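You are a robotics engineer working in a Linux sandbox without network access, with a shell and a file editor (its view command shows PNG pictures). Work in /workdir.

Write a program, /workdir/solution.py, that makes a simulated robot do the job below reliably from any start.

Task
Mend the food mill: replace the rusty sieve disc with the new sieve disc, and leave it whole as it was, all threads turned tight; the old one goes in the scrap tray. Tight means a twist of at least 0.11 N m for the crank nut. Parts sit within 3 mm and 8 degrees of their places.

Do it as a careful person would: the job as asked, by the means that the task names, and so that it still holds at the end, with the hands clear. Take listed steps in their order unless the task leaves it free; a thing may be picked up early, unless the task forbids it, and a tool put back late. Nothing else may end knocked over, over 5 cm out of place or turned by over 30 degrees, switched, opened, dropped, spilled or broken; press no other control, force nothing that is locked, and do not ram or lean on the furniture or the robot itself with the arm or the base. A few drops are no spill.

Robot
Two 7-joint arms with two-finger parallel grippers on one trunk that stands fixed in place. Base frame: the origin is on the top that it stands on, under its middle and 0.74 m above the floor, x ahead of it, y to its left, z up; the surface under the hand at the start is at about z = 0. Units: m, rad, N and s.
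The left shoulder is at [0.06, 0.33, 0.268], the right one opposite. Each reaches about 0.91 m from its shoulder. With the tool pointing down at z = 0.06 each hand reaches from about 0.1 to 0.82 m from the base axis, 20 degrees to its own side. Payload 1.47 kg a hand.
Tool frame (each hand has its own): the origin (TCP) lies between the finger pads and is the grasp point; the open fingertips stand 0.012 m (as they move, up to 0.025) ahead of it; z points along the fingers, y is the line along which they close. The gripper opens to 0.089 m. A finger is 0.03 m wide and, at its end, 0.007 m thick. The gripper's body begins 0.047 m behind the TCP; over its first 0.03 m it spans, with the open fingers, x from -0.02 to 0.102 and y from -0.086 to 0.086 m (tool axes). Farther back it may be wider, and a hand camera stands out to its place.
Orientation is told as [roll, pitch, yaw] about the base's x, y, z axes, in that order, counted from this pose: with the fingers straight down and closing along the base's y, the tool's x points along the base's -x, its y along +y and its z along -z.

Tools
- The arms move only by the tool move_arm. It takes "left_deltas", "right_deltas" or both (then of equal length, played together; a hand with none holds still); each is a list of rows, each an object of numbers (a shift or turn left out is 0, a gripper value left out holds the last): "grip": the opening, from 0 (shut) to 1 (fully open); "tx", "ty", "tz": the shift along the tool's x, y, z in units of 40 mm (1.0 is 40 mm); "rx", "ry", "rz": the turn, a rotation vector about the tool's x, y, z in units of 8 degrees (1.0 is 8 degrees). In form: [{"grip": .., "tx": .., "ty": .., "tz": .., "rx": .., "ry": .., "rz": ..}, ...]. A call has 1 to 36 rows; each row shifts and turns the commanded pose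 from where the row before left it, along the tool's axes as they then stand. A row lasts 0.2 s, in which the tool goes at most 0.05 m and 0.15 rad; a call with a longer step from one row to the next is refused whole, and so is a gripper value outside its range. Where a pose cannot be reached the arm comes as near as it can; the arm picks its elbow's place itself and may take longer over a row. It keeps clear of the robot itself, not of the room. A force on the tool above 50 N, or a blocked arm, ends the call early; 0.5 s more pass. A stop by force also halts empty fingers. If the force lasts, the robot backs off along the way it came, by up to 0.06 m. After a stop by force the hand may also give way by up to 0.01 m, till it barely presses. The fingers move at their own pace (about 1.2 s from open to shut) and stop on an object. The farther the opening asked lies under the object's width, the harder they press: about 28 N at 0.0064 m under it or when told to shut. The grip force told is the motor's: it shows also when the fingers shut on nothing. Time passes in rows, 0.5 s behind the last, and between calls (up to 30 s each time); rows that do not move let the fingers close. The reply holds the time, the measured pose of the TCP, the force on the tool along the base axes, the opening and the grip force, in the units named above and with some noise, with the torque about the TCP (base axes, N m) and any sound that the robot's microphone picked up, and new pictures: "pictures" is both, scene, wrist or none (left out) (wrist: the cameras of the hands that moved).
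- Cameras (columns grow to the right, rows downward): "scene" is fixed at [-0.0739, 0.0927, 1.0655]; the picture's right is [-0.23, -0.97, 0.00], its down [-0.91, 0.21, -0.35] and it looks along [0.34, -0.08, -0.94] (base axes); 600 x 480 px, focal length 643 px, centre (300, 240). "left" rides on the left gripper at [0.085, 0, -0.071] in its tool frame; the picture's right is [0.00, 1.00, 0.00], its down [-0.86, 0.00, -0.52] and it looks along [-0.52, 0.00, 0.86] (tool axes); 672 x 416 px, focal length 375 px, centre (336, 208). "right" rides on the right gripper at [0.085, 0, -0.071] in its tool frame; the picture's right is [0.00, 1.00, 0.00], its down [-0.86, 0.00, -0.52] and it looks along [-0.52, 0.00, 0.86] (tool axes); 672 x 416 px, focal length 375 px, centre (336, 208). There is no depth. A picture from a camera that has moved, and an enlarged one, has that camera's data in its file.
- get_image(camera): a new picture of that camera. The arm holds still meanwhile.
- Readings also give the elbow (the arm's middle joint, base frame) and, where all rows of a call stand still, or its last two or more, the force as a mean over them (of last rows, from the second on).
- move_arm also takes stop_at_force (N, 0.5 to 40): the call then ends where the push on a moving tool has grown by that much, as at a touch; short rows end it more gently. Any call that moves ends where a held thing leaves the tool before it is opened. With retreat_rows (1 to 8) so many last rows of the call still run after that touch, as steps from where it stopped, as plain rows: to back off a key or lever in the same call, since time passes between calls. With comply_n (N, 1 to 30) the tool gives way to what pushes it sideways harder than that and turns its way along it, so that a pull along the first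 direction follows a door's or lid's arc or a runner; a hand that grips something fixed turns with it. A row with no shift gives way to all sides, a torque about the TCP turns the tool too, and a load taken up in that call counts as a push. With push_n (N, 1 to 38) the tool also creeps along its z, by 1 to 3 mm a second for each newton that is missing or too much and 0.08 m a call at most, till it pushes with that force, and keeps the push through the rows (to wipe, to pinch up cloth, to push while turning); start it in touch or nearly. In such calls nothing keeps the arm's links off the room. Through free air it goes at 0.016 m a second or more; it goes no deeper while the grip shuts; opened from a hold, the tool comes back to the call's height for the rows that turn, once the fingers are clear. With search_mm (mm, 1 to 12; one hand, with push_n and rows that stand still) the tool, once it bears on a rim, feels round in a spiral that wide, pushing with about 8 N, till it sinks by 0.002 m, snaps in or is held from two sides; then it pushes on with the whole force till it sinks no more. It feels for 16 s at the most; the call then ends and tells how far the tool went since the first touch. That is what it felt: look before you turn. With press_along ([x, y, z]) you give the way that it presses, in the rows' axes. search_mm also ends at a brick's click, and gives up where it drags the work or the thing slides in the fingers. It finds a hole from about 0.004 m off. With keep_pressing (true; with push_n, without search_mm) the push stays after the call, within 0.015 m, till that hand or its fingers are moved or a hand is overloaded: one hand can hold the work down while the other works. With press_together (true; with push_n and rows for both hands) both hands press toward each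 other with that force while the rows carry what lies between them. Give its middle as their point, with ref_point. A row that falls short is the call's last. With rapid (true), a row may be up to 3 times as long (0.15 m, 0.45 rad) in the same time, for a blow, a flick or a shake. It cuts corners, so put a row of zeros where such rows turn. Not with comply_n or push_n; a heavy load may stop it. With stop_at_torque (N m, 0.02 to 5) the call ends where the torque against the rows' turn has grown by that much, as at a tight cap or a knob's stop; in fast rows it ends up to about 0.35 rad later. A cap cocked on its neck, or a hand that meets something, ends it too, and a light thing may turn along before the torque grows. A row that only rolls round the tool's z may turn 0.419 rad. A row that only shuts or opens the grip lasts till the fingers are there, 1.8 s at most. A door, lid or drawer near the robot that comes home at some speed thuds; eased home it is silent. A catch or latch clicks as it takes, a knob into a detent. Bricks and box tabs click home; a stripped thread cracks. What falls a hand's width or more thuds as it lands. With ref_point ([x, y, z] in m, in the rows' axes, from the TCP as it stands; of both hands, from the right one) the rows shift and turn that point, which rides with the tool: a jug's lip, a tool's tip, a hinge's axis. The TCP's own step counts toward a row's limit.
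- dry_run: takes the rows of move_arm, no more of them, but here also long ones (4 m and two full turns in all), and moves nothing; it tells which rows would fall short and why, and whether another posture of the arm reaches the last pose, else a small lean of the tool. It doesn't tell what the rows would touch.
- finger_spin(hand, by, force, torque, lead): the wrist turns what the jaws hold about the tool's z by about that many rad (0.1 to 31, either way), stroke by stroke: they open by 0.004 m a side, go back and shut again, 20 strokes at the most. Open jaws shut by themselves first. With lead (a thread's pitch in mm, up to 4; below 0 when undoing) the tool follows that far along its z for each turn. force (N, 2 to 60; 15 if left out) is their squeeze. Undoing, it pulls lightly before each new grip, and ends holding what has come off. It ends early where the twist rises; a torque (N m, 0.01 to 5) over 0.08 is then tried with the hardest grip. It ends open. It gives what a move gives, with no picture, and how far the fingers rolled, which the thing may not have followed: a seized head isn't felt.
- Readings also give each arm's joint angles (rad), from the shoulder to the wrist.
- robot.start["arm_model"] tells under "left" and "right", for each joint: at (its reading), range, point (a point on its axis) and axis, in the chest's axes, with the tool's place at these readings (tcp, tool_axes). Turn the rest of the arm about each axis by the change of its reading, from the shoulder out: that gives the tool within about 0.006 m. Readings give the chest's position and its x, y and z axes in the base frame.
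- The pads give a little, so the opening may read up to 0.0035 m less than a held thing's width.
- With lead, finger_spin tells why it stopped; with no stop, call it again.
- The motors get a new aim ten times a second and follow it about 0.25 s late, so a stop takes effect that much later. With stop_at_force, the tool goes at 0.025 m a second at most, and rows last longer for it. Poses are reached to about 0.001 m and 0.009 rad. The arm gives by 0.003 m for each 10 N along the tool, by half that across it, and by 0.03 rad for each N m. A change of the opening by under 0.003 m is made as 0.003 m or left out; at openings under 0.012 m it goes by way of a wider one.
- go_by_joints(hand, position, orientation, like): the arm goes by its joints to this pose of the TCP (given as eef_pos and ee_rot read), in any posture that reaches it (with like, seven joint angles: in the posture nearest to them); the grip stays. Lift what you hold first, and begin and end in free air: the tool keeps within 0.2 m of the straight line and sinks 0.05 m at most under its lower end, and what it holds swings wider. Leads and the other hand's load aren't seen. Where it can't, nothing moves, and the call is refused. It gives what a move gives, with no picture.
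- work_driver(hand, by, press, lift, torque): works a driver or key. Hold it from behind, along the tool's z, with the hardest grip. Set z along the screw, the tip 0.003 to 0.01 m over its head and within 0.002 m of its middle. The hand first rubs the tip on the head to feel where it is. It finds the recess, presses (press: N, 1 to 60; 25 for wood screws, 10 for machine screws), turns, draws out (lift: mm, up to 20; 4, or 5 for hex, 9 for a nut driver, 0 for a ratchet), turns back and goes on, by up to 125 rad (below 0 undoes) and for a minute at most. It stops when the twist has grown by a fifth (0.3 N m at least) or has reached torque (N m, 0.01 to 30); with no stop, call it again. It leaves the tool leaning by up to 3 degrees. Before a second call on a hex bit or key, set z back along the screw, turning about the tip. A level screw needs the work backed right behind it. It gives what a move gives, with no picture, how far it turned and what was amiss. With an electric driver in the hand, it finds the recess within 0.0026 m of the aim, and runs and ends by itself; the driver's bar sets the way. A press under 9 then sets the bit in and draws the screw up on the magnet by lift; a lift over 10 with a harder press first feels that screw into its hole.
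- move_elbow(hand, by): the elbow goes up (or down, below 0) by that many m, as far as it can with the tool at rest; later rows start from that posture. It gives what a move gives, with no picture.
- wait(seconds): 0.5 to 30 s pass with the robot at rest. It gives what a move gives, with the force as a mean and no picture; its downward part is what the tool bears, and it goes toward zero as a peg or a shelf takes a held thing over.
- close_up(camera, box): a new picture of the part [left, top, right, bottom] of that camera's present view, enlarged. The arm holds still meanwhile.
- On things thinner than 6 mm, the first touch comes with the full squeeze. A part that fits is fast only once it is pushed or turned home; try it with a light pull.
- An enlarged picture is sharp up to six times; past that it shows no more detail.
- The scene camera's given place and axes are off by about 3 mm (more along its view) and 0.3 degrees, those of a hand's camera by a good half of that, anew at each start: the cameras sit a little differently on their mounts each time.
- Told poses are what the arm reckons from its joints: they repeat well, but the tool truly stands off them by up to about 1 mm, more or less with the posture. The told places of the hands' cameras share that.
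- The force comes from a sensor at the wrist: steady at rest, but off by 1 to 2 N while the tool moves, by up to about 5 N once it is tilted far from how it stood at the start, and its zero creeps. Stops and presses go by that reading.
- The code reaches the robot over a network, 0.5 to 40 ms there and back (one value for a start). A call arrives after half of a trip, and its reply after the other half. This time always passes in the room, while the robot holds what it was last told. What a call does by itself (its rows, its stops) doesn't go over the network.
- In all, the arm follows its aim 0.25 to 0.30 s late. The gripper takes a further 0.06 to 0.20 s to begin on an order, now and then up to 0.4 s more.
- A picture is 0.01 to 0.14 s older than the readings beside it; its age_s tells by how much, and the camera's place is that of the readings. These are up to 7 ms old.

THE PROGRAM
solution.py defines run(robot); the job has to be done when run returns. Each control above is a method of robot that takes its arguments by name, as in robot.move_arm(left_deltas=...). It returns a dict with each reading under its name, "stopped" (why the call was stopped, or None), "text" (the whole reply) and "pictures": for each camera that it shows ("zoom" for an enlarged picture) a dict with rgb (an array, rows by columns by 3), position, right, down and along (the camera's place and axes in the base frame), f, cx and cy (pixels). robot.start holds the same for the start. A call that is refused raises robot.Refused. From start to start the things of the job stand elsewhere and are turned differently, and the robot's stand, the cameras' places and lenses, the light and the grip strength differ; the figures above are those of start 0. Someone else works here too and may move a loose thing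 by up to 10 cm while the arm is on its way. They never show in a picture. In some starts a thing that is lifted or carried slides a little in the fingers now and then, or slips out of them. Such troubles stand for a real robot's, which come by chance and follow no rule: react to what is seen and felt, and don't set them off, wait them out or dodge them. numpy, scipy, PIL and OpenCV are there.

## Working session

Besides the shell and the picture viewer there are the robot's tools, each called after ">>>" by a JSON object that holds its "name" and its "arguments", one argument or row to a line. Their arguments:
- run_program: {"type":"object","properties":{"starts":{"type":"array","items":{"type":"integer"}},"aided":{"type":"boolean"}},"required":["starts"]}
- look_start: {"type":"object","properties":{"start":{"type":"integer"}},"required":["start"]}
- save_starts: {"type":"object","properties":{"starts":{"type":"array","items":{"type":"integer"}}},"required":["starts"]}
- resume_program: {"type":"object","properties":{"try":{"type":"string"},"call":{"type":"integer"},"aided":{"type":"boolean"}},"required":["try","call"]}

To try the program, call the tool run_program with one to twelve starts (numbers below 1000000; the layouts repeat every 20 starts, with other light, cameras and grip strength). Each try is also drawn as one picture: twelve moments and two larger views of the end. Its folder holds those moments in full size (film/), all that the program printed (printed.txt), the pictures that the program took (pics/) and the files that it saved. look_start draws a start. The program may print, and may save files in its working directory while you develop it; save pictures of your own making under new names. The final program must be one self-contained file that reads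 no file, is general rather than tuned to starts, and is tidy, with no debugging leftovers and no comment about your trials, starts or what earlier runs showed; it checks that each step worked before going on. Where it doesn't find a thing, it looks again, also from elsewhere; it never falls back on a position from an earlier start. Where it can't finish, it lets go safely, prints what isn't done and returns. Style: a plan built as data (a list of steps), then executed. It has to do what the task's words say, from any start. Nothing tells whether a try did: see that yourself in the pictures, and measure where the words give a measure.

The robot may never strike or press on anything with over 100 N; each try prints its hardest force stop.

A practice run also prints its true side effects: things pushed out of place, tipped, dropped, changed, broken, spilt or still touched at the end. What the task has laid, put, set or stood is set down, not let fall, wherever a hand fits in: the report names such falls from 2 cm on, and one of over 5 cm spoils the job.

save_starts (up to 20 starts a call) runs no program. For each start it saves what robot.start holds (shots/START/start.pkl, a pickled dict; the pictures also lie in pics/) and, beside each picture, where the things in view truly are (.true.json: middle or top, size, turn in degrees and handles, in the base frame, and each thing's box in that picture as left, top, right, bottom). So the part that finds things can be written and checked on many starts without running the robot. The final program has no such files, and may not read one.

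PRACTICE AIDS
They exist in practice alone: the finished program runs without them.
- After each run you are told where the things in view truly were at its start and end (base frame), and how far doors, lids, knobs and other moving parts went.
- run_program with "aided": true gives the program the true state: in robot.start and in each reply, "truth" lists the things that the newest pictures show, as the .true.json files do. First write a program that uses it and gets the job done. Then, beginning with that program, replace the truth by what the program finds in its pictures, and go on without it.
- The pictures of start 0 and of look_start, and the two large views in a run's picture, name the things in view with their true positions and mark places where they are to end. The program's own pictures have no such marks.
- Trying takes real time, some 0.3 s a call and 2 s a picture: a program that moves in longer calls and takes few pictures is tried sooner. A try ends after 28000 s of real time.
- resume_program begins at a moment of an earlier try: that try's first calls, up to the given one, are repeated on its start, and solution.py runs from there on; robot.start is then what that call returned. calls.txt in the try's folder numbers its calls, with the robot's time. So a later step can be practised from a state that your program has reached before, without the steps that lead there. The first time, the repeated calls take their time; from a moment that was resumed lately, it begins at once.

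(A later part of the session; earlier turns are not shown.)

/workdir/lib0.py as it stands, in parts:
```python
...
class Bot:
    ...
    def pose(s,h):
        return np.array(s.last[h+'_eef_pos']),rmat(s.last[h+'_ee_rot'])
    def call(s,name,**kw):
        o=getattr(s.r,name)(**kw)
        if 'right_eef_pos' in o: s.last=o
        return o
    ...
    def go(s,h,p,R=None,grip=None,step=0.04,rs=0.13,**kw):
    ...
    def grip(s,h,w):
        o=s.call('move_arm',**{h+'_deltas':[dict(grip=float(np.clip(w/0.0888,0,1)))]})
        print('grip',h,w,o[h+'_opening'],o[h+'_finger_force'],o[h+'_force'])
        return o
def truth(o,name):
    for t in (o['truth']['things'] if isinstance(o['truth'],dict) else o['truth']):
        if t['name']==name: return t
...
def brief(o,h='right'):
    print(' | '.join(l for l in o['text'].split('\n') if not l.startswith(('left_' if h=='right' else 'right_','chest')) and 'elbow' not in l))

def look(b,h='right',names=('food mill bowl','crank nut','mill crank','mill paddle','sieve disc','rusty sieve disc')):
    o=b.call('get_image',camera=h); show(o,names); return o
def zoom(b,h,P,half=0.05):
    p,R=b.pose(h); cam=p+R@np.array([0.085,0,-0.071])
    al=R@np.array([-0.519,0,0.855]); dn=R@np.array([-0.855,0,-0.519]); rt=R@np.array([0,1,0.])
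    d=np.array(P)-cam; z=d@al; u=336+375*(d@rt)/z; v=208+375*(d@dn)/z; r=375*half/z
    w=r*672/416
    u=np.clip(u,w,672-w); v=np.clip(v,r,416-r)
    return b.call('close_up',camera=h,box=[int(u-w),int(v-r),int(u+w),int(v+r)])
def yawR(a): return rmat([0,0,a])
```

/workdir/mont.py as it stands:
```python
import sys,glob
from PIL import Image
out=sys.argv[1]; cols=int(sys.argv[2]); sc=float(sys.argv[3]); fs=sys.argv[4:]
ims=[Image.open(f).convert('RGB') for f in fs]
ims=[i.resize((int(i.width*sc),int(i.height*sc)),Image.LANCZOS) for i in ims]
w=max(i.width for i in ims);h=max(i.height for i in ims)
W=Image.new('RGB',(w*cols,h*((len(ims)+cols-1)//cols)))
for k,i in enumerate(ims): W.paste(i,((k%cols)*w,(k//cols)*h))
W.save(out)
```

```bash
cd /workdir; d=$(ls -d runs/* | tail -1); cat $d/printed.txt | cut -c1-150 | grep -v 'bowl \[0.321, -0.017, 0.059\] -90.0 0' | head -48;  python3 mont.py a.png 3 0.75 $(ls $d/pics/*right.png | sed -n '2p;6p') $(ls $d/pics/*.png | tail -4)
```

```text
go right [ 0.3  -0.22  0.19] -> [ 0.3011 -0.2203  0.1894] [-0.002, 0.006, -0.002] F [-0.1, 0.1, 0.1] open 0.044 stop None
go right [ 0.227 -0.27   0.08 ] -> [ 0.2267 -0.2695  0.0799] [-0.002, 0.006, -0.002] F [-0.2, 0.3, 0.5] open 0.044 stop None
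go right [ 0.227 -0.27   0.033] -> [ 0.2276 -0.2703  0.0336] [-0.002, 0.006, -0.004] F [0.1, -0.2, 0.6] open 0.044 stop None
grip right 0.0 0.0212 27.8 [0.3, -0.2, 0.5]
go right [ 0.227 -0.27   0.08 ] -> [ 0.2275 -0.2698  0.0797] [-0.002, 0.004, -0.002] F [0.0, -0.3, -0.8] open 0.0212 stop None
go right [ 0.3  -0.25  0.17] -> [ 0.2996 -0.2502  0.1704] [0.0, 0.0, -0.002] F [0.4, -0.2, -0.8] open 0.0212 stop None
go right [ 0.313  -0.0685  0.165 ] -> [ 0.3124 -0.068   0.1643] [0.0, 0.002, -0.002] F [0.1, -0.1, -0.6] open 0.0212 stop None
     sieve disc [0.312, -0.069, 0.141] -166.0 0 [0.131, 0.151]
go right [ 0.315  -0.0685  0.16  ] -> [ 0.3148 -0.0693  0.1601] [0.0, 0.002, -0.002] F [-0.2, -0.2, -0.4] open 0.0212 stop None
go right [ 0.315  -0.0685  0.074 ] -> [ 0.3153 -0.069   0.0721] [0.0, 0.002, -0.002] F [0.5, -0.1, -0.3] open 0.0204 stop None
     food mill bowl [0.322, -0.018, 0.059] -90.0 0 [0.0, 0.119]
     sieve disc [0.314, -0.069, 0.049] -157.0 4 [0.034, 0.063]
go right [ 0.313  -0.0685  0.074 ] -> [ 0.3132 -0.0691  0.0736] [0.0, 0.0, -0.002] F [1.7, -0.5, -1.2] open 0.0204 stop None
     food mill bowl [0.321, -0.018, 0.059] -90.0 0 [0.0, 0.119]
     sieve disc [0.312, -0.069, 0.05] -157.0 3 [0.036, 0.065]
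grip right 0.035 0.0348 0.0 [0.3, 0.1, 0.0]
     food mill bowl [0.321, -0.018, 0.059] -90.0 0 [0.0, 0.119]
     sieve disc [0.312, -0.069, 0.042] -158.0 0 [0.032, 0.052]
go right [ 0.313  -0.0685  0.2   ] -> [ 0.3131 -0.0685  0.2   ] [0.0, 0.0, -0.002] F [0.2, 0.1, 0.0] open 0.0348 stop None
go right [ 0.48 -0.38  0.2 ] -> [ 0.4798 -0.3802  0.1999] [0.002, 0.002, 0.07] F [-0.2, 0.0, 0.1] open 0.0448 stop None
go right [ 0.48   -0.38    0.0646] -> [ 0.4803 -0.38    0.0656] [0.002, 0.002, 0.07] F [-0.1, -0.2, 0.1] open 0.0448 stop None
grip right 0.0 0.022 27.6 [0.2, -0.3, 0.1]
go right [ 0.48 -0.38  0.2 ] -> [ 0.4802 -0.3792  0.1996] [0.002, 0.002, 0.07] F [0.1, -0.1, -1.4] open 0.022 stop None
go right [ 0.313  -0.0685  0.2   ] -> [ 0.3121 -0.0688  0.199 ] [0.002, 0.004, 0.002] F [0.2, -0.2, -1.3] open 0.022 stop None
     food mill bowl [0.321, -0.018, 0.059] -90.0 0 [0.0, 0.119]
     mill paddle [0.311, -0.078, 0.167] -95.0 0 [0.132, 0.201]
go right [ 0.313  -0.0665  0.175 ] -> [ 0.3133 -0.067   0.1748] [0.002, 0.004, 0.002] F [0.0, -0.1, -1.2] open 0.022 stop None
go right [ 0.313  -0.0665  0.095 ] -> [ 0.3133 -0.0669  0.1683] [0.0, 0.004, 0.002] F [-0.3, -0.5, 0.0] open 0.022 stop stopped in row 6 (right hand):
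     food mill bowl [0.321, -0.018, 0.059] -90.0 0 [0.0, 0.119]
     mill paddle [0.312, -0.076, 0.136] -95.0 0 [0.101, 0.171]
go right [ 0.313  -0.0685  0.095 ] -> [ 0.3134 -0.0672  0.1678] [0.0, 0.004, 0.002] F [0.0, -0.3, -0.3] open 0.022 stop stopped in row 4 (right hand):
     food mill bowl [0.321, -0.018, 0.059] -90.0 0 [0.0, 0.119]
     mill paddle [0.312, -0.076, 0.136] -95.0 3 [0.099, 0.172]
grip right 0.04 0.0404 0.0 [0.0, 0.2, -0.1]
go right [ 0.313  -0.0685  0.2   ] -> [ 0.313  -0.0678  0.1993] [0.0, 0.004, 0.002] F [0.0, -0.5, 0.0] open 0.0404 stop None
     food mill bowl [0.321, -0.018, 0.059] -90.0 0 [0.0, 0.119]
     mill paddle [0.309, -0.078, 0.07] -102.0 0 [0.036, 0.104]
     food mill bowl [0.321, -0.018, 0.059] -90.0 0 [0.0, 0.119]
     mill paddle [0.309, -0.078, 0.07] -102.0 0 [0.036, 0.104]
go right [ 0.35  -0.365  0.2  ] -> [ 0.3492 -0.365   0.201 ] [0.005, -0.002, -1.517] F [0.4, -0.2, 0.1] open 0.0532 stop None
     food mill bowl [0.321, -0.018, 0.059] -90.0 0 [0.0, 0.119]
     mill crank [0.353, -0.397, 0.017] -87.0 0 [0.0, 0.034]
go right [ 0.3514 -0.3655  0.027 ] -> [ 0.3506 -0.3653  0.0274] [0.005, -0.002, -1.518] F [-0.2, -0.4, -0.2] open 0.0532 stop None
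grip right 0.0 0.0328 28.2 [-0.3, -0.1, 0.2]
     food mill bowl [0.321, -0.018, 0.059] -90.0 0 [0.0, 0.119]
     mill crank [0.352, -0.397, 0.017] -86.0 0 [0.0, 0.034]
go right [ 0.3514 -0.3655  0.17  ] -> [ 0.3516 -0.3655  0.1698] [0.005, 0.0, -1.517] F [0.0, -0.2, -0.1] open 0.0328 stop None
go right [ 0.313  -0.0685  0.17  ] -> [ 0.314  -0.0685  0.1685] [0.0, -0.004, -1.574] F [0.0, -0.2, -0.5] open 0.0328 stop None
```

View /workdir/a.png

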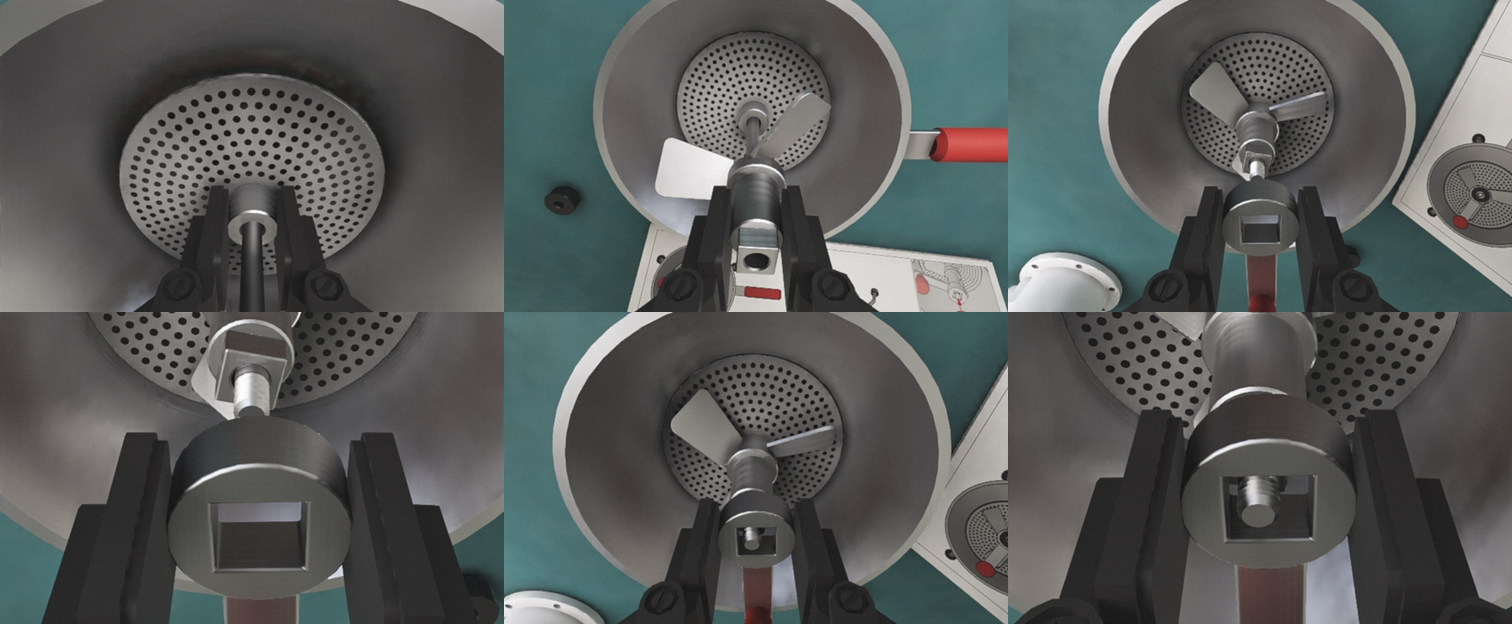

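```bash
cd /workdir
tail -16 runs/008_start9/calls.txt | tr '\n' ';'
cat lib0.py > solution.py; cat >> solution.py <<'E'
def run(robot):
    b=Bot(robot)
    c=np.array([0.3125,-0.069,0])
    N=('food mill bowl','mill paddle','mill crank')
    b.go('right',c+[0,0,0.17],yawR(np.radians(-90)),grip=0.4)
    b.go('right',c+[0,0,0.123],step=0.01)
    b.grip('right',0.0)
    look(b,'right',N); zoom(b,'right',c+[0,0,0.11],0.03)
    b.grip('right',0.035)
    b.go('right',c+[0,0,0.2])
    o=look(b,'right',N)
    b.go('right',[0.35,-0.365,0.2],yawR(np.radians(-87)),grip=0.6)
    o=look(b,'right',N)
    t=truth(o,'mill crank'); a=np.radians(t['yaw']); h=np.array(t['centre'])-0.0315*np.array([np.cos(a),np.sin(a),0]); h[2]=0
    b.go('right',h+[0,0,0.028],step=0.02)
    b.grip('right',0.0)
    look(b,'right',N)
    b.go('right',h+[0,0,0.17])
    b.go('right',c+[0,0,0.17],yawR(np.radians(-91)))
    b.go('right',c+[-0.0005,0,0.15])
    look(b,'right',N); zoom(b,'right',c+[0,0,0.14],0.03)
    b.go('right',c+[-0.0005,0,0.11],step=0.002,stop_at_force=4)
    look(b,'right',N); zoom(b,'right',c+[0,0,0.11],0.03)
    o=b.call('move_arm',right_deltas=[dict(tx=0.)]*5,push_n=6,search_mm=3); brief(o)
    look(b,'right',N); zoom(b,'right',c+[0,0,0.11],0.03)
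    b.grip('right',0.05)
    b.go('right',c+[0,0,0.2])
    look(b,'right',N)
    N=N+('crank nut',)
    b.go('right',[0.42,-0.27,0.2],yawR(-1.0))
    b.go('right',[0.42,-0.27,0.028],step=0.02)
    b.grip('right',0.0)
    b.go('right',[0.42,-0.27,0.17])
    b.go('right',c+[0,0,0.17],yawR(0))
    b.go('right',c+[0,0,0.155])
    look(b,'right',N); zoom(b,'right',c+[0,0,0.13],0.03)
    b.go('right',c+[0,0,0.135],step=0.002,stop_at_force=3)
    look(b,'right',N); zoom(b,'right',c+[0,0,0.13],0.03)
    for k in range(6):
        o=b.call('finger_spin',hand='right',by=12.0,force=30,lead=1.25,torque=0.16)
        brief(o)
        st=o['stopped']
        look(b,'right',N)
        if st: break
E
```

```text
156 410.6 s move_arm;157 412.0 s move_arm;158 412.0 s get_image;159 412.0 s get_image;160 415.6 s move_arm;161 415.6 s get_image;162 418.6 s move_arm;163 420.0 s move_arm;164 420.0 s get_image;165 422.0 s move_arm;166 424.8 s move_arm;167 424.8 s get_image;168 424.9 s close_up;169 429.9 s move_arm;170 430.0 s get_image;171 430.0 s close_up;
```

>>> {"name": "resume_program", "arguments": {
  "try": "008_start9",
  "call": 159,
  "aided": true
}}

```text
start 9: the program ran to its end; ended at 650 s after 46 calls; force stops 0; side effects: none; picture: runs/009_start9/film.png
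truly, at the start (base frame, m): food mill bowl middle [0.321, -0.017, 0.059], turned -90.0 degrees; sieve disc middle [0.227, -0.27, 0.01], turned -167.0 degrees; mill paddle middle [0.313, -0.077, 0.07], turned -90.0 degrees; mill crank middle [0.313, -0.1, 0.11], turned -90.0 degrees; crank nut middle [0.313, -0.068, 0.117], turned -90.0 degrees; rusty sieve disc middle [0.313, -0.068, 0.042], turned -90.0 degrees; scrap tray inside top [0.25, 0.32, 0.004], turned -90.0 degrees; leaflet middle [0.585, 0.006, 0.133], turned -99.0 degrees; scrap tray middle [0.25, 0.32, 0.01], turned -90.0 degrees
truly, at the end (base frame, m): food mill bowl middle [0.321, -0.013, 0.059], turned -93.0 degrees; sieve disc middle [0.31, -0.063, 0.042], turned -161.0 degrees; mill paddle middle [0.309, -0.072, 0.07], turned -95.0 degrees; mill crank middle [0.307, -0.095, 0.111], turned -95.0 degrees; crank nut middle [0.309, -0.064, 0.117], turned 122.0 degrees; rusty sieve disc middle [0.251, 0.321, 0.014], turned -44.0 degrees; scrap tray inside top [0.25, 0.32, 0.004], turned -90.0 degrees; scrap tray middle [0.25, 0.32, 0.01], turned -90.0 degrees; leaflet middle [0.585, 0.006, 0.133], turned -99.0 degrees
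t_eef_pos: [0.3097, -0.0679, 0.1458] | right_ee_rot: [0.002, 0.01, -2.583] | right_force: [0.4, -0.1, 0.0] | right_mean force: [0.13, 0.04, -0.15] | right_wrist_torque: [0.02, 0.06, 0.0] | right_opening: 0.044 | right_finger_force: 0.1 | right_joint angles: [-1.271, -1.185, 1.398, 2.149, -1.979, -1.489, 2.286] | fingers rolled: 12.008 | strokes: 5
     food mill bowl [0.319, -0.017, 0.059] -91.0 0 [0.0, 0.119]
     mill paddle [0.309, -0.076, 0.07] -91.0 1 [0.035, 0.105]
     mill crank [0.309, -0.102, 0.107] -91.0 10 [0.082, 0.133]
     crank nut [0.31, -0.068, 0.123] -36.0 0 [0.114, 0.131]
t: 570.2 | right_eef_pos: [0.3083, -0.0661, 0.1444] | right_ee_rot: [0.021, 0.005, -2.023] | right_force: [0.2, 0.1, -0.2] | right_mean force: [0.16, 0.02, -0.93] | right_wrist_torque: [-0.02, 0.03, 0.0] | right_opening: 0.042 | right_finger_force: 0.0 | right_joint angles: [-1.248, -1.127, 1.424, 2.14, -2.021, -1.429, 1.772] | fingers rolled: 12.008 | strokes: 5
     food mill bowl [0.319, -0.015, 0.059] -93.0 0 [0.0, 0.119]
     mill paddle [0.308, -0.074, 0.07] -93.0 0 [0.036, 0.104]
     mill crank [0.308, -0.099, 0.108] -93.0 9 [0.083, 0.133]
     crank nut [0.309, -0.066, 0.12] -4.0 0 [0.112, 0.129]
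t: 622.0 | right_eef_pos: [0.3093, -0.0636, 0.1433] | right_ee_rot: [0.033, -0.004, -1.463] | right_force: [0.1, 0.3, 0.1] | right_mean force: [-0.1, 0.07, 0.1] | right_wrist_torque: [-0.05, 0.02, 0.0] | right_opening: 0.042 | right_finger_force: 0.0 | right_joint angles: [-1.227, -1.016, 1.475, 2.131, -2.089, -1.325, 1.276] | fingers rolled: 12.008 | strokes: 5
     food mill bowl [0.319, -0.014, 0.059] -92.0 0 [0.0, 0.119]
     mill paddle [0.309, -0.073, 0.07] -93.0 0 [0.036, 0.104]
     mill crank [0.308, -0.097, 0.11] -94.0 4 [0.089, 0.13]
     crank nut [0.309, -0.065, 0.118] 29.0 0 [0.109, 0.126]
t: 650.4 | right_eef_pos: [0.3088, -0.0637, 0.1423] | right_ee_rot: [0.035, 0.018, -2.165] | right_force: [0.3, 0.5, -0.2] | right_mean force: [0.29, 0.54, -0.09] | right_wrist_torque: [-0.08, 0.05, 0.0] | right_opening: 0.042 | right_finger_force: 0.0 | right_joint angles: [-1.23, -1.108, 1.433, 2.145, -2.028, -1.393, 1.932] | fingers rolled: 4.067 | strokes: 4 | stopped: the twist at the wrist rose to the torque asked for
     food mill bowl [0.321, -0.013, 0.059] -93.0 0 [0.0, 0.119]
     mill paddle [0.309, -0.072, 0.07] -95.0 0 [0.036, 0.104]
     mill crank [0.307, -0.095, 0.111] -95.0 1 [0.092, 0.129]
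     crank nut [0.309, -0.064, 0.117] 122.0 0 [0.109, 0.126]
```

```bash
cd /workdir; d=$(ls -d runs/* | tail -1); cat $d/printed.txt | cut -c1-130 | grep -v 'bowl \[0.321, -0.018, 0.059\] -90.0 0' | head -40;  python3 mont.py a.png 3 0.75 $(ls $d/pics/*zoom.png | tail -6)
```

```text
go right [ 0.3125 -0.069   0.17  ] -> [ 0.3122 -0.0689  0.1698] [-0.002, 0.007, -1.573] F [0.2, -0.4, 0.5] open 0.0352 stop None
go right [ 0.3125 -0.069   0.123 ] -> [ 0.3125 -0.0696  0.123 ] [-0.002, 0.007, -1.571] F [0.1, -0.4, 0.4] open 0.0352 stop None
grip right 0.0 0.0152 27.9 [0.5, -0.3, 0.4]
     mill paddle [0.312, -0.078, 0.07] -90.0 0 [0.035, 0.104]
     mill crank [0.353, -0.397, 0.017] -87.0 0 [0.0, 0.034]
grip right 0.035 0.0348 0.1 [0.0, -0.3, 0.4]
go right [ 0.3125 -0.069   0.2   ] -> [ 0.3117 -0.0684  0.2   ] [-0.002, 0.007, -1.571] F [0.2, 0.1, 0.1] open 0.0348 stop None
     mill paddle [0.312, -0.078, 0.07] -90.0 0 [0.036, 0.104]
     mill crank [0.353, -0.397, 0.017] -87.0 0 [0.0, 0.034]
go right [ 0.35  -0.365  0.2  ] -> [ 0.3502 -0.3653  0.2005] [0.005, -0.002, -1.518] F [0.0, -0.4, -0.1] open 0.0536 stop None
     mill paddle [0.312, -0.078, 0.07] -90.0 0 [0.036, 0.104]
     mill crank [0.353, -0.397, 0.017] -87.0 0 [0.0, 0.034]
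go right [ 0.3514 -0.3655  0.028 ] -> [ 0.351  -0.3656  0.0277] [0.004, -0.002, -1.518] F [0.3, 0.0, 0.1] open 0.0536 stop None
grip right 0.0 0.0328 28.0 [0.4, 0.2, 0.9]
     mill paddle [0.312, -0.078, 0.07] -90.0 0 [0.036, 0.104]
     mill crank [0.353, -0.397, 0.017] -86.0 0 [0.0, 0.034]
go right [ 0.3514 -0.3655  0.17  ] -> [ 0.3511 -0.3654  0.1703] [0.004, 0.0, -1.518] F [0.4, 0.0, -0.4] open 0.0328 stop None
go right [ 0.3125 -0.069   0.17  ] -> [ 0.3129 -0.0689  0.1689] [-0.002, -0.002, -1.588] F [0.2, 0.1, -0.5] open 0.0328 stop None
go right [ 0.312 -0.069  0.15 ] -> [ 0.3124 -0.0694  0.1505] [-0.002, -0.002, -1.588] F [0.1, -0.2, -0.4] open 0.0328 stop None
     mill paddle [0.312, -0.078, 0.07] -90.0 0 [0.036, 0.104]
     mill crank [0.312, -0.101, 0.14] -90.0 0 [0.123, 0.157]
go right [ 0.312 -0.069  0.11 ] -> [ 0.3123 -0.0693  0.1218] [0.0, -0.002, -1.588] F [-0.1, -0.4, 0.5] open 0.0328 stop stopped in
     mill paddle [0.312, -0.078, 0.07] -90.0 0 [0.036, 0.104]
     mill crank [0.312, -0.101, 0.111] -90.0 0 [0.094, 0.128]
t: 457.4 | right_eef_pos: [0.3086, -0.0698, 0.1205] | right_ee_rot: [-0.002, -0.007, -1.599] | right_force: [3.5, -2.1, 6.6] | rig
     food mill bowl [0.318, -0.02, 0.059] -90.0 0 [0.0, 0.119]
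     mill paddle [0.308, -0.079, 0.07] -90.0 0 [0.036, 0.104]
     mill crank [0.308, -0.102, 0.111] -91.0 0 [0.094, 0.128]
grip right 0.05 0.0496 0.1 [0.3, 0.1, -0.1]
go right [ 0.3125 -0.069   0.2   ] -> [ 0.3108 -0.0677  0.1978] [-0.002, -0.007, -1.597] F [0.6, 0.3, 0.4] open 0.0496 stop None
     food mill bowl [0.318, -0.02, 0.059] -90.0 0 [0.0, 0.119]
     mill paddle [0.308, -0.079, 0.07] -90.0 1 [0.035, 0.105]
     mill crank [0.308, -0.105, 0.107] -90.0 10 [0.082, 0.133]
go right [ 0.42 -0.27  0.2 ] -> [ 0.4201 -0.2705  0.1984] [0.002, 0.0, -1.002] F [0.4, -0.1, 0.3] open 0.0496 stop None
go right [ 0.42  -0.27   0.028] -> [ 0.4196 -0.2691  0.0288] [0.002, 0.0, -1.002] F [-0.2, 0.2, -0.1] open 0.0496 stop None
grip right 0.0 0.0292 28.2 [-0.3, 0.3, 0.3]
go right [ 0.42 -0.27  0.17] -> [ 0.4197 -0.2703  0.1696] [0.002, 0.0, -1.002] F [0.0, 0.0, -0.5] open 0.0292 stop None
go right [ 0.3125 -0.069   0.17  ] -> [ 0.3124 -0.0691  0.1707] [0.009, 0.005, 0.004] F [0.4, 0.3, -0.3] open 0.0292 stop None
go right [ 0.3125 -0.069   0.155 ] -> [ 0.3129 -0.0691  0.1548] [0.002, 0.0, 0.003] F [-0.1, -0.2, -0.1] open 0.0292 stop None
     food mill bowl [0.318, -0.02, 0.059] -90.0 0 [0.0, 0.119]
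```

View /workdir/a.png

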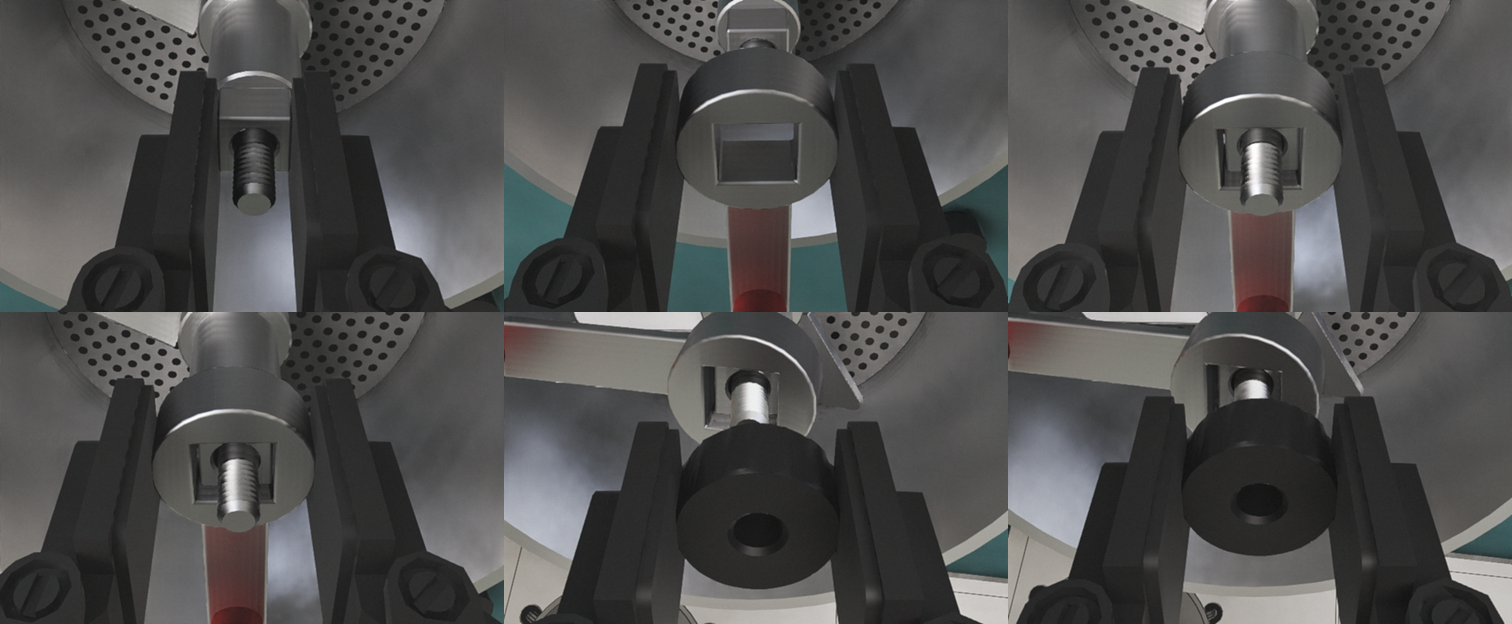

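```bash
cd /workdir; d=runs/009_start9; sed -n '14,200p' $d/printed.txt | grep -v '^     food\|^     mill' | sed -n '8p;19,24p' | cut -c1-700; tail -16 $d/calls.txt | tr '\n' ';'; python3 mont.py a.png 3 0.7 $(ls $d/film/*.png | tail -6)
```

```text
grip right 0.05 0.0496 0.1 [0.3, 0.1, -0.1]
t: 518.1 | right_eef_pos: [0.3097, -0.0679, 0.1458] | right_ee_rot: [0.002, 0.01, -2.583] | right_force: [0.4, -0.1, 0.0] | right_mean force: [0.13, 0.04, -0.15] | right_wrist_torque: [0.02, 0.06, 0.0] | right_opening: 0.044 | right_finger_force: 0.1 | right_joint angles: [-1.271, -1.185, 1.398, 2.149, -1.979, -1.489, 2.286] | fingers rolled: 12.008 | strokes: 5
     crank nut [0.31, -0.068, 0.123] -36.0 0 [0.114, 0.131]
t: 570.2 | right_eef_pos: [0.3083, -0.0661, 0.1444] | right_ee_rot: [0.021, 0.005, -2.023] | right_force: [0.2, 0.1, -0.2] | right_mean force: [0.16, 0.02, -0.93] | right_wrist_torque: [-0.02, 0.03, 0.0] | right_opening: 0.042 | right_finger_force: 0.0 | right_joint angles: [-1.248, -1.127, 1.424, 2.14, -2.021, -1.429, 1.772] | fingers rolled: 12.008 | strokes: 5
     crank nut [0.309, -0.066, 0.12] -4.0 0 [0.112, 0.129]
t: 622.0 | right_eef_pos: [0.3093, -0.0636, 0.1433] | right_ee_rot: [0.033, -0.004, -1.463] | right_force: [0.1, 0.3, 0.1] | right_mean force: [-0.1, 0.07, 0.1] | right_wrist_torque: [-0.05, 0.02, 0.0] | right_opening: 0.042 | right_finger_force: 0.0 | right_joint angles: [-1.227, -1.016, 1.475, 2.131, -2.089, -1.325, 1.276] | fingers rolled: 12.008 | strokes: 5
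     crank nut [0.309, -0.065, 0.118] 29.0 0 [0.109, 0.126]
190 469.3 s move_arm;191 472.1 s move_arm;192 473.5 s move_arm;193 473.5 s get_image;194 473.6 s close_up;195 475.3 s move_arm;196 475.4 s get_image;197 475.4 s close_up;198 518.1 s finger_spin;199 518.1 s get_image;200 570.2 s finger_spin;201 570.2 s get_image;202 622.0 s finger_spin;203 622.1 s get_image;204 650.4 s finger_spin;205 650.5 s get_image;
```

View /workdir/a.png

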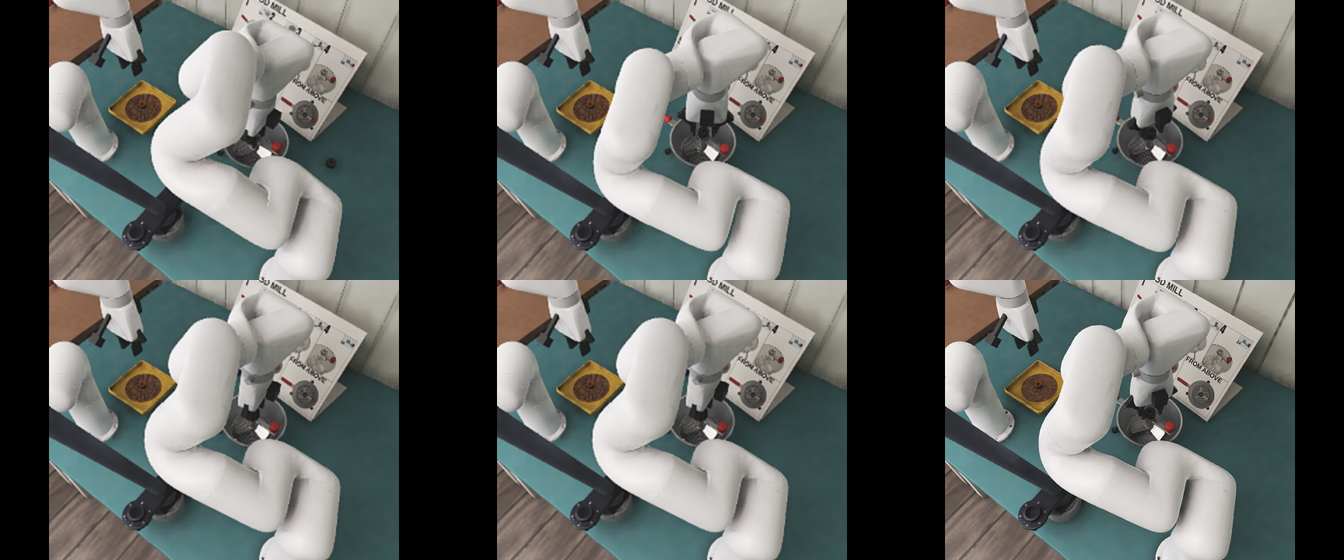

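```bash
cd /workdir; cat lib0.py > solution.py; cat >> solution.py <<'E'
def run(robot):
    b=Bot(robot)
    b.go('left',[0.3,0.35,0.34])
    def J(): print('      J',b.last['right_joint angles'],b.last['right_elbow'],b.last['t'])
    for x,y in [(0.202,-0.295),(0.209,-0.45),(0.116,-0.158),(0.245,-0.293)]:
        az=np.arctan2(y+0.33,x-0.06)
        for psi in (-0.5,-1.57,-3.0):
            u=np.array([np.cos(az),np.sin(az),0]); 
            try:
                b.call('go_by_joints',hand='right',position=list(np.array([0.06,-0.33,0.32])+0.33*u),orientation=[0,0,az+psi],like=[az,-0.5,0,2.4,0,1.3,-3.14-psi])
            except robot.Refused as e: print('refused',e); continue
            p,R=b.pose('right')
            rows=b.rows(p,R,np.array([x,y,0.12]),R,0.04)+b.rows(np.array([x,y,0.12]),R,np.array([x,y,0.033]),R,0.02)
            o=robot.dry_run(right_deltas=rows)
            print(x,y,psi,len(rows),{k:v for k,v in o.items() if k not in('text','truth','pictures')} ); J()
    for x,y in [(0.202,-0.295),(0.209,-0.45),(0.116,-0.158)]:
        az=np.arctan2(y+0.33,x-0.06);psi=-1.57;u=np.array([np.cos(az),np.sin(az),0])
        b.call('go_by_joints',hand='right',position=list(np.array([0.06,-0.33,0.32])+0.33*u),orientation=[0,0,az+psi],like=[az,-0.5,0,2.4,0,1.3,-3.14-psi]);J()
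        b.go('right',np.array([0.06,-0.33,0.2])+0.28*u);J()
        b.go('right',[x,y,0.16]);J()
        b.go('right',[x,y,0.05]);J()
        b.go('right',[x,y,0.16]);J()
        b.go('right',np.array([0.06,-0.33,0.3])+0.33*u);J()
E
```

```text
(no output)
```

>>> {"name": "run_program", "arguments": {
  "starts": [16]
}}

```text
start 16: the program ran to its end; ended at 75 s after 43 calls; force stops 0; side effects: none; picture: runs/010_start16/film.png
truly, at the start (base frame, m): food mill bowl middle [0.39, -0.142, 0.059], turned -94.0 degrees; sieve disc middle [0.293, -0.42, 0.01], turned -130.0 degrees; mill paddle middle [0.377, -0.201, 0.07], turned -94.0 degrees; mill crank middle [0.376, -0.224, 0.11], turned -94.0 degrees; crank nut middle [0.378, -0.192, 0.117], turned -94.0 degrees; rusty sieve disc middle [0.378, -0.192, 0.042], turned -94.0 degrees; scrap tray inside top [0.25, 0.17, 0.004], turned -90.0 degrees; leaflet middle [0.621, -0.137, 0.133], turned -92.0 degrees; scrap tray middle [0.25, 0.17, 0.01], turned -90.0 degrees
truly, at the end (base frame, m): food mill bowl middle [0.39, -0.142, 0.059], turned -94.0 degrees; sieve disc middle [0.293, -0.42, 0.01], turned -130.0 degrees; mill paddle middle [0.377, -0.201, 0.07], turned -94.0 degrees; mill crank middle [0.376, -0.224, 0.11], turned -94.0 degrees; crank nut middle [0.378, -0.192, 0.117], turned -94.0 degrees; rusty sieve disc middle [0.378, -0.192, 0.042], turned -94.0 degrees; scrap tray inside top [0.25, 0.17, 0.004], turned -90.0 degrees; scrap tray middle [0.25, 0.17, 0.01], turned -90.0 degrees
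  0.2995] [0.0, 0.0, -1.326] F [0.0, -0.1, 0.1] open 0.0889 stop None
      J [0.063, -0.515, 0.141, 2.309, 0.072, 1.342, -1.644] [-0.0391, -0.329, 0.5489] 48.4
      J [-0.592, -0.508, -0.065, 2.251, -0.033, 1.4, -1.534] [-0.0221, -0.2791, 0.5491] 50.6
go right [ 0.2781 -0.5056  0.2   ] -> [ 0.2777 -0.5074  0.1999] [-0.002, 0.0, -2.25] F [0.0, 0.0, 0.0] open 0.0889 stop None
      J [-0.585, -0.649, -0.089, 2.69, -0.061, 1.105, -1.522] [-0.056, -0.2588, 0.5329] 53.4
go right [ 0.209 -0.45   0.16 ] -> [ 0.2091 -0.4506  0.1592] [-0.004, 0.0, -2.25] F [-0.2, -0.2, 0.0] open 0.0889 stop None
      J [-0.616, -1.068, -0.063, 3.0, -0.059, 1.211, -1.518] [-0.1311, -0.199, 0.455] 55.1
go right [ 0.209 -0.45   0.05 ] -> [ 0.2093 -0.4494  0.0505] [-0.002, 0.0, -2.25] F [0.0, 0.1, 0.0] open 0.0889 stop None
      J [-0.171, -0.86, -0.848, 3.157, -0.859, 0.852, -1.049] [-0.1429, -0.335, 0.485] 57.1
go right [ 0.209 -0.45   0.16 ] -> [ 0.2093 -0.4497  0.1598] [-0.002, 0.0, -2.25] F [-0.1, -0.1, 0.0] open 0.0889 stop None
      J [-0.098, -1.215, -0.55, 2.971, -0.524, 1.363, -1.082] [-0.2001, -0.3322, 0.412] 58.9
go right [ 0.317 -0.537  0.3  ] -> [ 0.3162 -0.5376  0.3004] [-0.002, -0.002, -2.25] F [-0.1, 0.0, -0.2] open 0.0889 stop None
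      J [0.19, -0.679, -0.648, 2.288, -0.393, 1.438, -1.178] [-0.083, -0.3901, 0.5219] 61.0
      J [1.23, -0.51, 0.019, 2.251, 0.005, 1.4, -1.581] [0.0272, -0.4211, 0.5491] 63.7
go right [ 0.1467 -0.0638  0.2   ] -> [ 0.1453 -0.062   0.1993] [0.002, 0.0, -0.314] F [-0.1, 0.0, 0.2] open 0.0889 stop None
      J [1.23, -0.649, 0.03, 2.693, 0.021, 1.096, -1.583] [0.0131, -0.4572, 0.5329] 66.4
go right [ 0.116 -0.158  0.16 ] -> [ 0.1162 -0.1586  0.1607] [0.002, 0.0, -0.316] F [-0.3, -0.1, 0.2] open 0.0889 stop None
      J [1.234, -1.152, 0.019, 3.025, 0.019, 1.267, -1.592] [-0.0231, -0.5619, 0.4349] 68.1
go right [ 0.116 -0.158  0.05 ] -> [ 0.1155 -0.158   0.0498] [0.003, 0.0, -0.314] F [-0.1, 0.0, 0.0] open 0.0889 stop None
      J [1.915, -1.189, -1.14, 3.163, -1.15, 1.178, -0.892] [0.194, -0.5617, 0.3979] 70.5
go right [ 0.116 -0.158  0.16 ] -> [ 0.1165 -0.1576  0.16  ] [0.003, 0.0, -0.314] F [-0.1, 0.0, 0.0] open 0.0889 stop None
      J [2.039, -1.421, -0.689, 2.969, -0.682, 1.553, -0.897] [0.2179, -0.5681, 0.3519] 72.2
go right [ 0.1622 -0.0162  0.3   ] -> [ 0.162  -0.0161  0.3   ] [0.0, 0.0, -0.314] F [-0.1, 0.1, -0.1] open 0.0889 stop None
      J [2.44, -0.869, -0.806, 2.267, -0.585, 1.564, -0.974] [0.238, -0.4299, 0.4851] 74.5
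```

```bash
cd /workdir; d=$(ls -d runs/* | tail -1); cat $d/printed.txt | cut -c1-600 | head -26
```

```text
go left [0.3  0.35 0.34] -> [0.2998 0.3509 0.3408] [-0.002, 0.002, -0.002] F [0.1, -0.2, 0.0] open 0.0889 stop None
0.202 -0.295 -0.5 12 {'stopped': None, 'right hand would fall short': "row 7, 8, 9, 10, 11, 12 (row 7: the arm would meet the robot's body; short by 0.009 m and 0.0 rad; no clear posture reaches the last pose from here; it does with the tool turned by [-0.262, 0.07, 0.0] rad about the base axes)"}
      J [0.325, -0.51, -0.065, 2.253, -0.031, 1.396, -2.609] [-0.0311, -0.364, 0.5491] 9.8
0.202 -0.295 -1.57 12 {'stopped': None, 'right hand would fall short': "row 7, 9, 10, 11, 12 (row 7: the arm would meet the robot's body; short by 0.015 m and 0.0 rad; no clear posture reaches the last pose from here; it does with the tool turned by [-0.07, 0.262, 0.0] rad about the base axes)"}
      J [0.354, -0.51, -0.086, 2.253, -0.045, 1.398, -1.525] [-0.0301, -0.3679, 0.5488] 11.7
0.202 -0.295 -3.0 12 {'stopped': None, 'right hand would fall short': 'row 10, 11, 12 (row 10: joint 2, 4 at its end (1 is at the shoulder); short by 0.019 m and 0.0 rad; another posture of the arm reaches the last pose)'}
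      J [0.229, -0.506, 0.01, 2.253, 0.005, 1.398, -0.145] [-0.0341, -0.3509, 0.5499] 14.0
0.209 -0.45 -0.5 12 {'stopped': None, 'every row is in reach': ''}
      J [-0.606, -0.508, -0.059, 2.251, -0.026, 1.396, -2.615] [-0.021, -0.278, 0.5499] 17.6
0.209 -0.45 -1.57 12 {'stopped': None, 'every row is in reach': ''}
      J [-0.613, -0.51, -0.051, 2.253, -0.026, 1.398, -1.546] [-0.021, -0.2762, 0.5489] 19.5
0.209 -0.45 -3.0 12 {'stopped': None, 'every row is in reach': ''}
      J [-0.67, -0.508, -0.005, 2.251, -0.003, 1.4, -0.134] [-0.016, -0.27, 0.5502] 21.9
0.116 -0.158 -0.5 12 {'stopped': None, 'every row is in reach': ''}
      J [1.412, -0.517, -0.122, 2.255, -0.058, 1.398, -2.587] [0.0512, -0.429, 0.549] 25.4
0.116 -0.158 -1.57 12 {'stopped': None, 'every row is in reach': ''}
      J [1.215, -0.508, 0.033, 2.253, 0.016, 1.398, -1.585] [0.0249, -0.4199, 0.549] 27.2
0.116 -0.158 -3.0 12 {'stopped': None, 'every row is in reach': ''}
      J [1.288, -0.508, -0.023, 2.251, -0.014, 1.4, -0.129] [0.0341, -0.4229, 0.55] 29.6
0.245 -0.293 -0.5 12 {'stopped': None, 'every row is in reach': ''}
      J [0.323, -0.508, -0.099, 2.25, -0.044, 1.4, -2.595] [-0.0301, -0.3661, 0.549] 33.2
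0.245 -0.293 -1.57 12 {'stopped': None, 'every row is in reach': ''}
      J [0.225, -0.51, -0.023, 2.255, -0.009, 1.396, -1.56] [-0.0348, -0.3531, 0.549] 35.1
0.245 -0.293 -3.0 12 {'stopped': None, 'every row is in reach': ''}
      J [0.192, -0.508, 0.003, 2.253, 0.002, 1.398, -0.141] [-0.035, -0.348, 0.5498] 37.4
      J [0.37, -0.513, -0.098, 2.253, -0.049, 1.4, -1.524] [-0.03, -0.37, 0.549] 39.7
```

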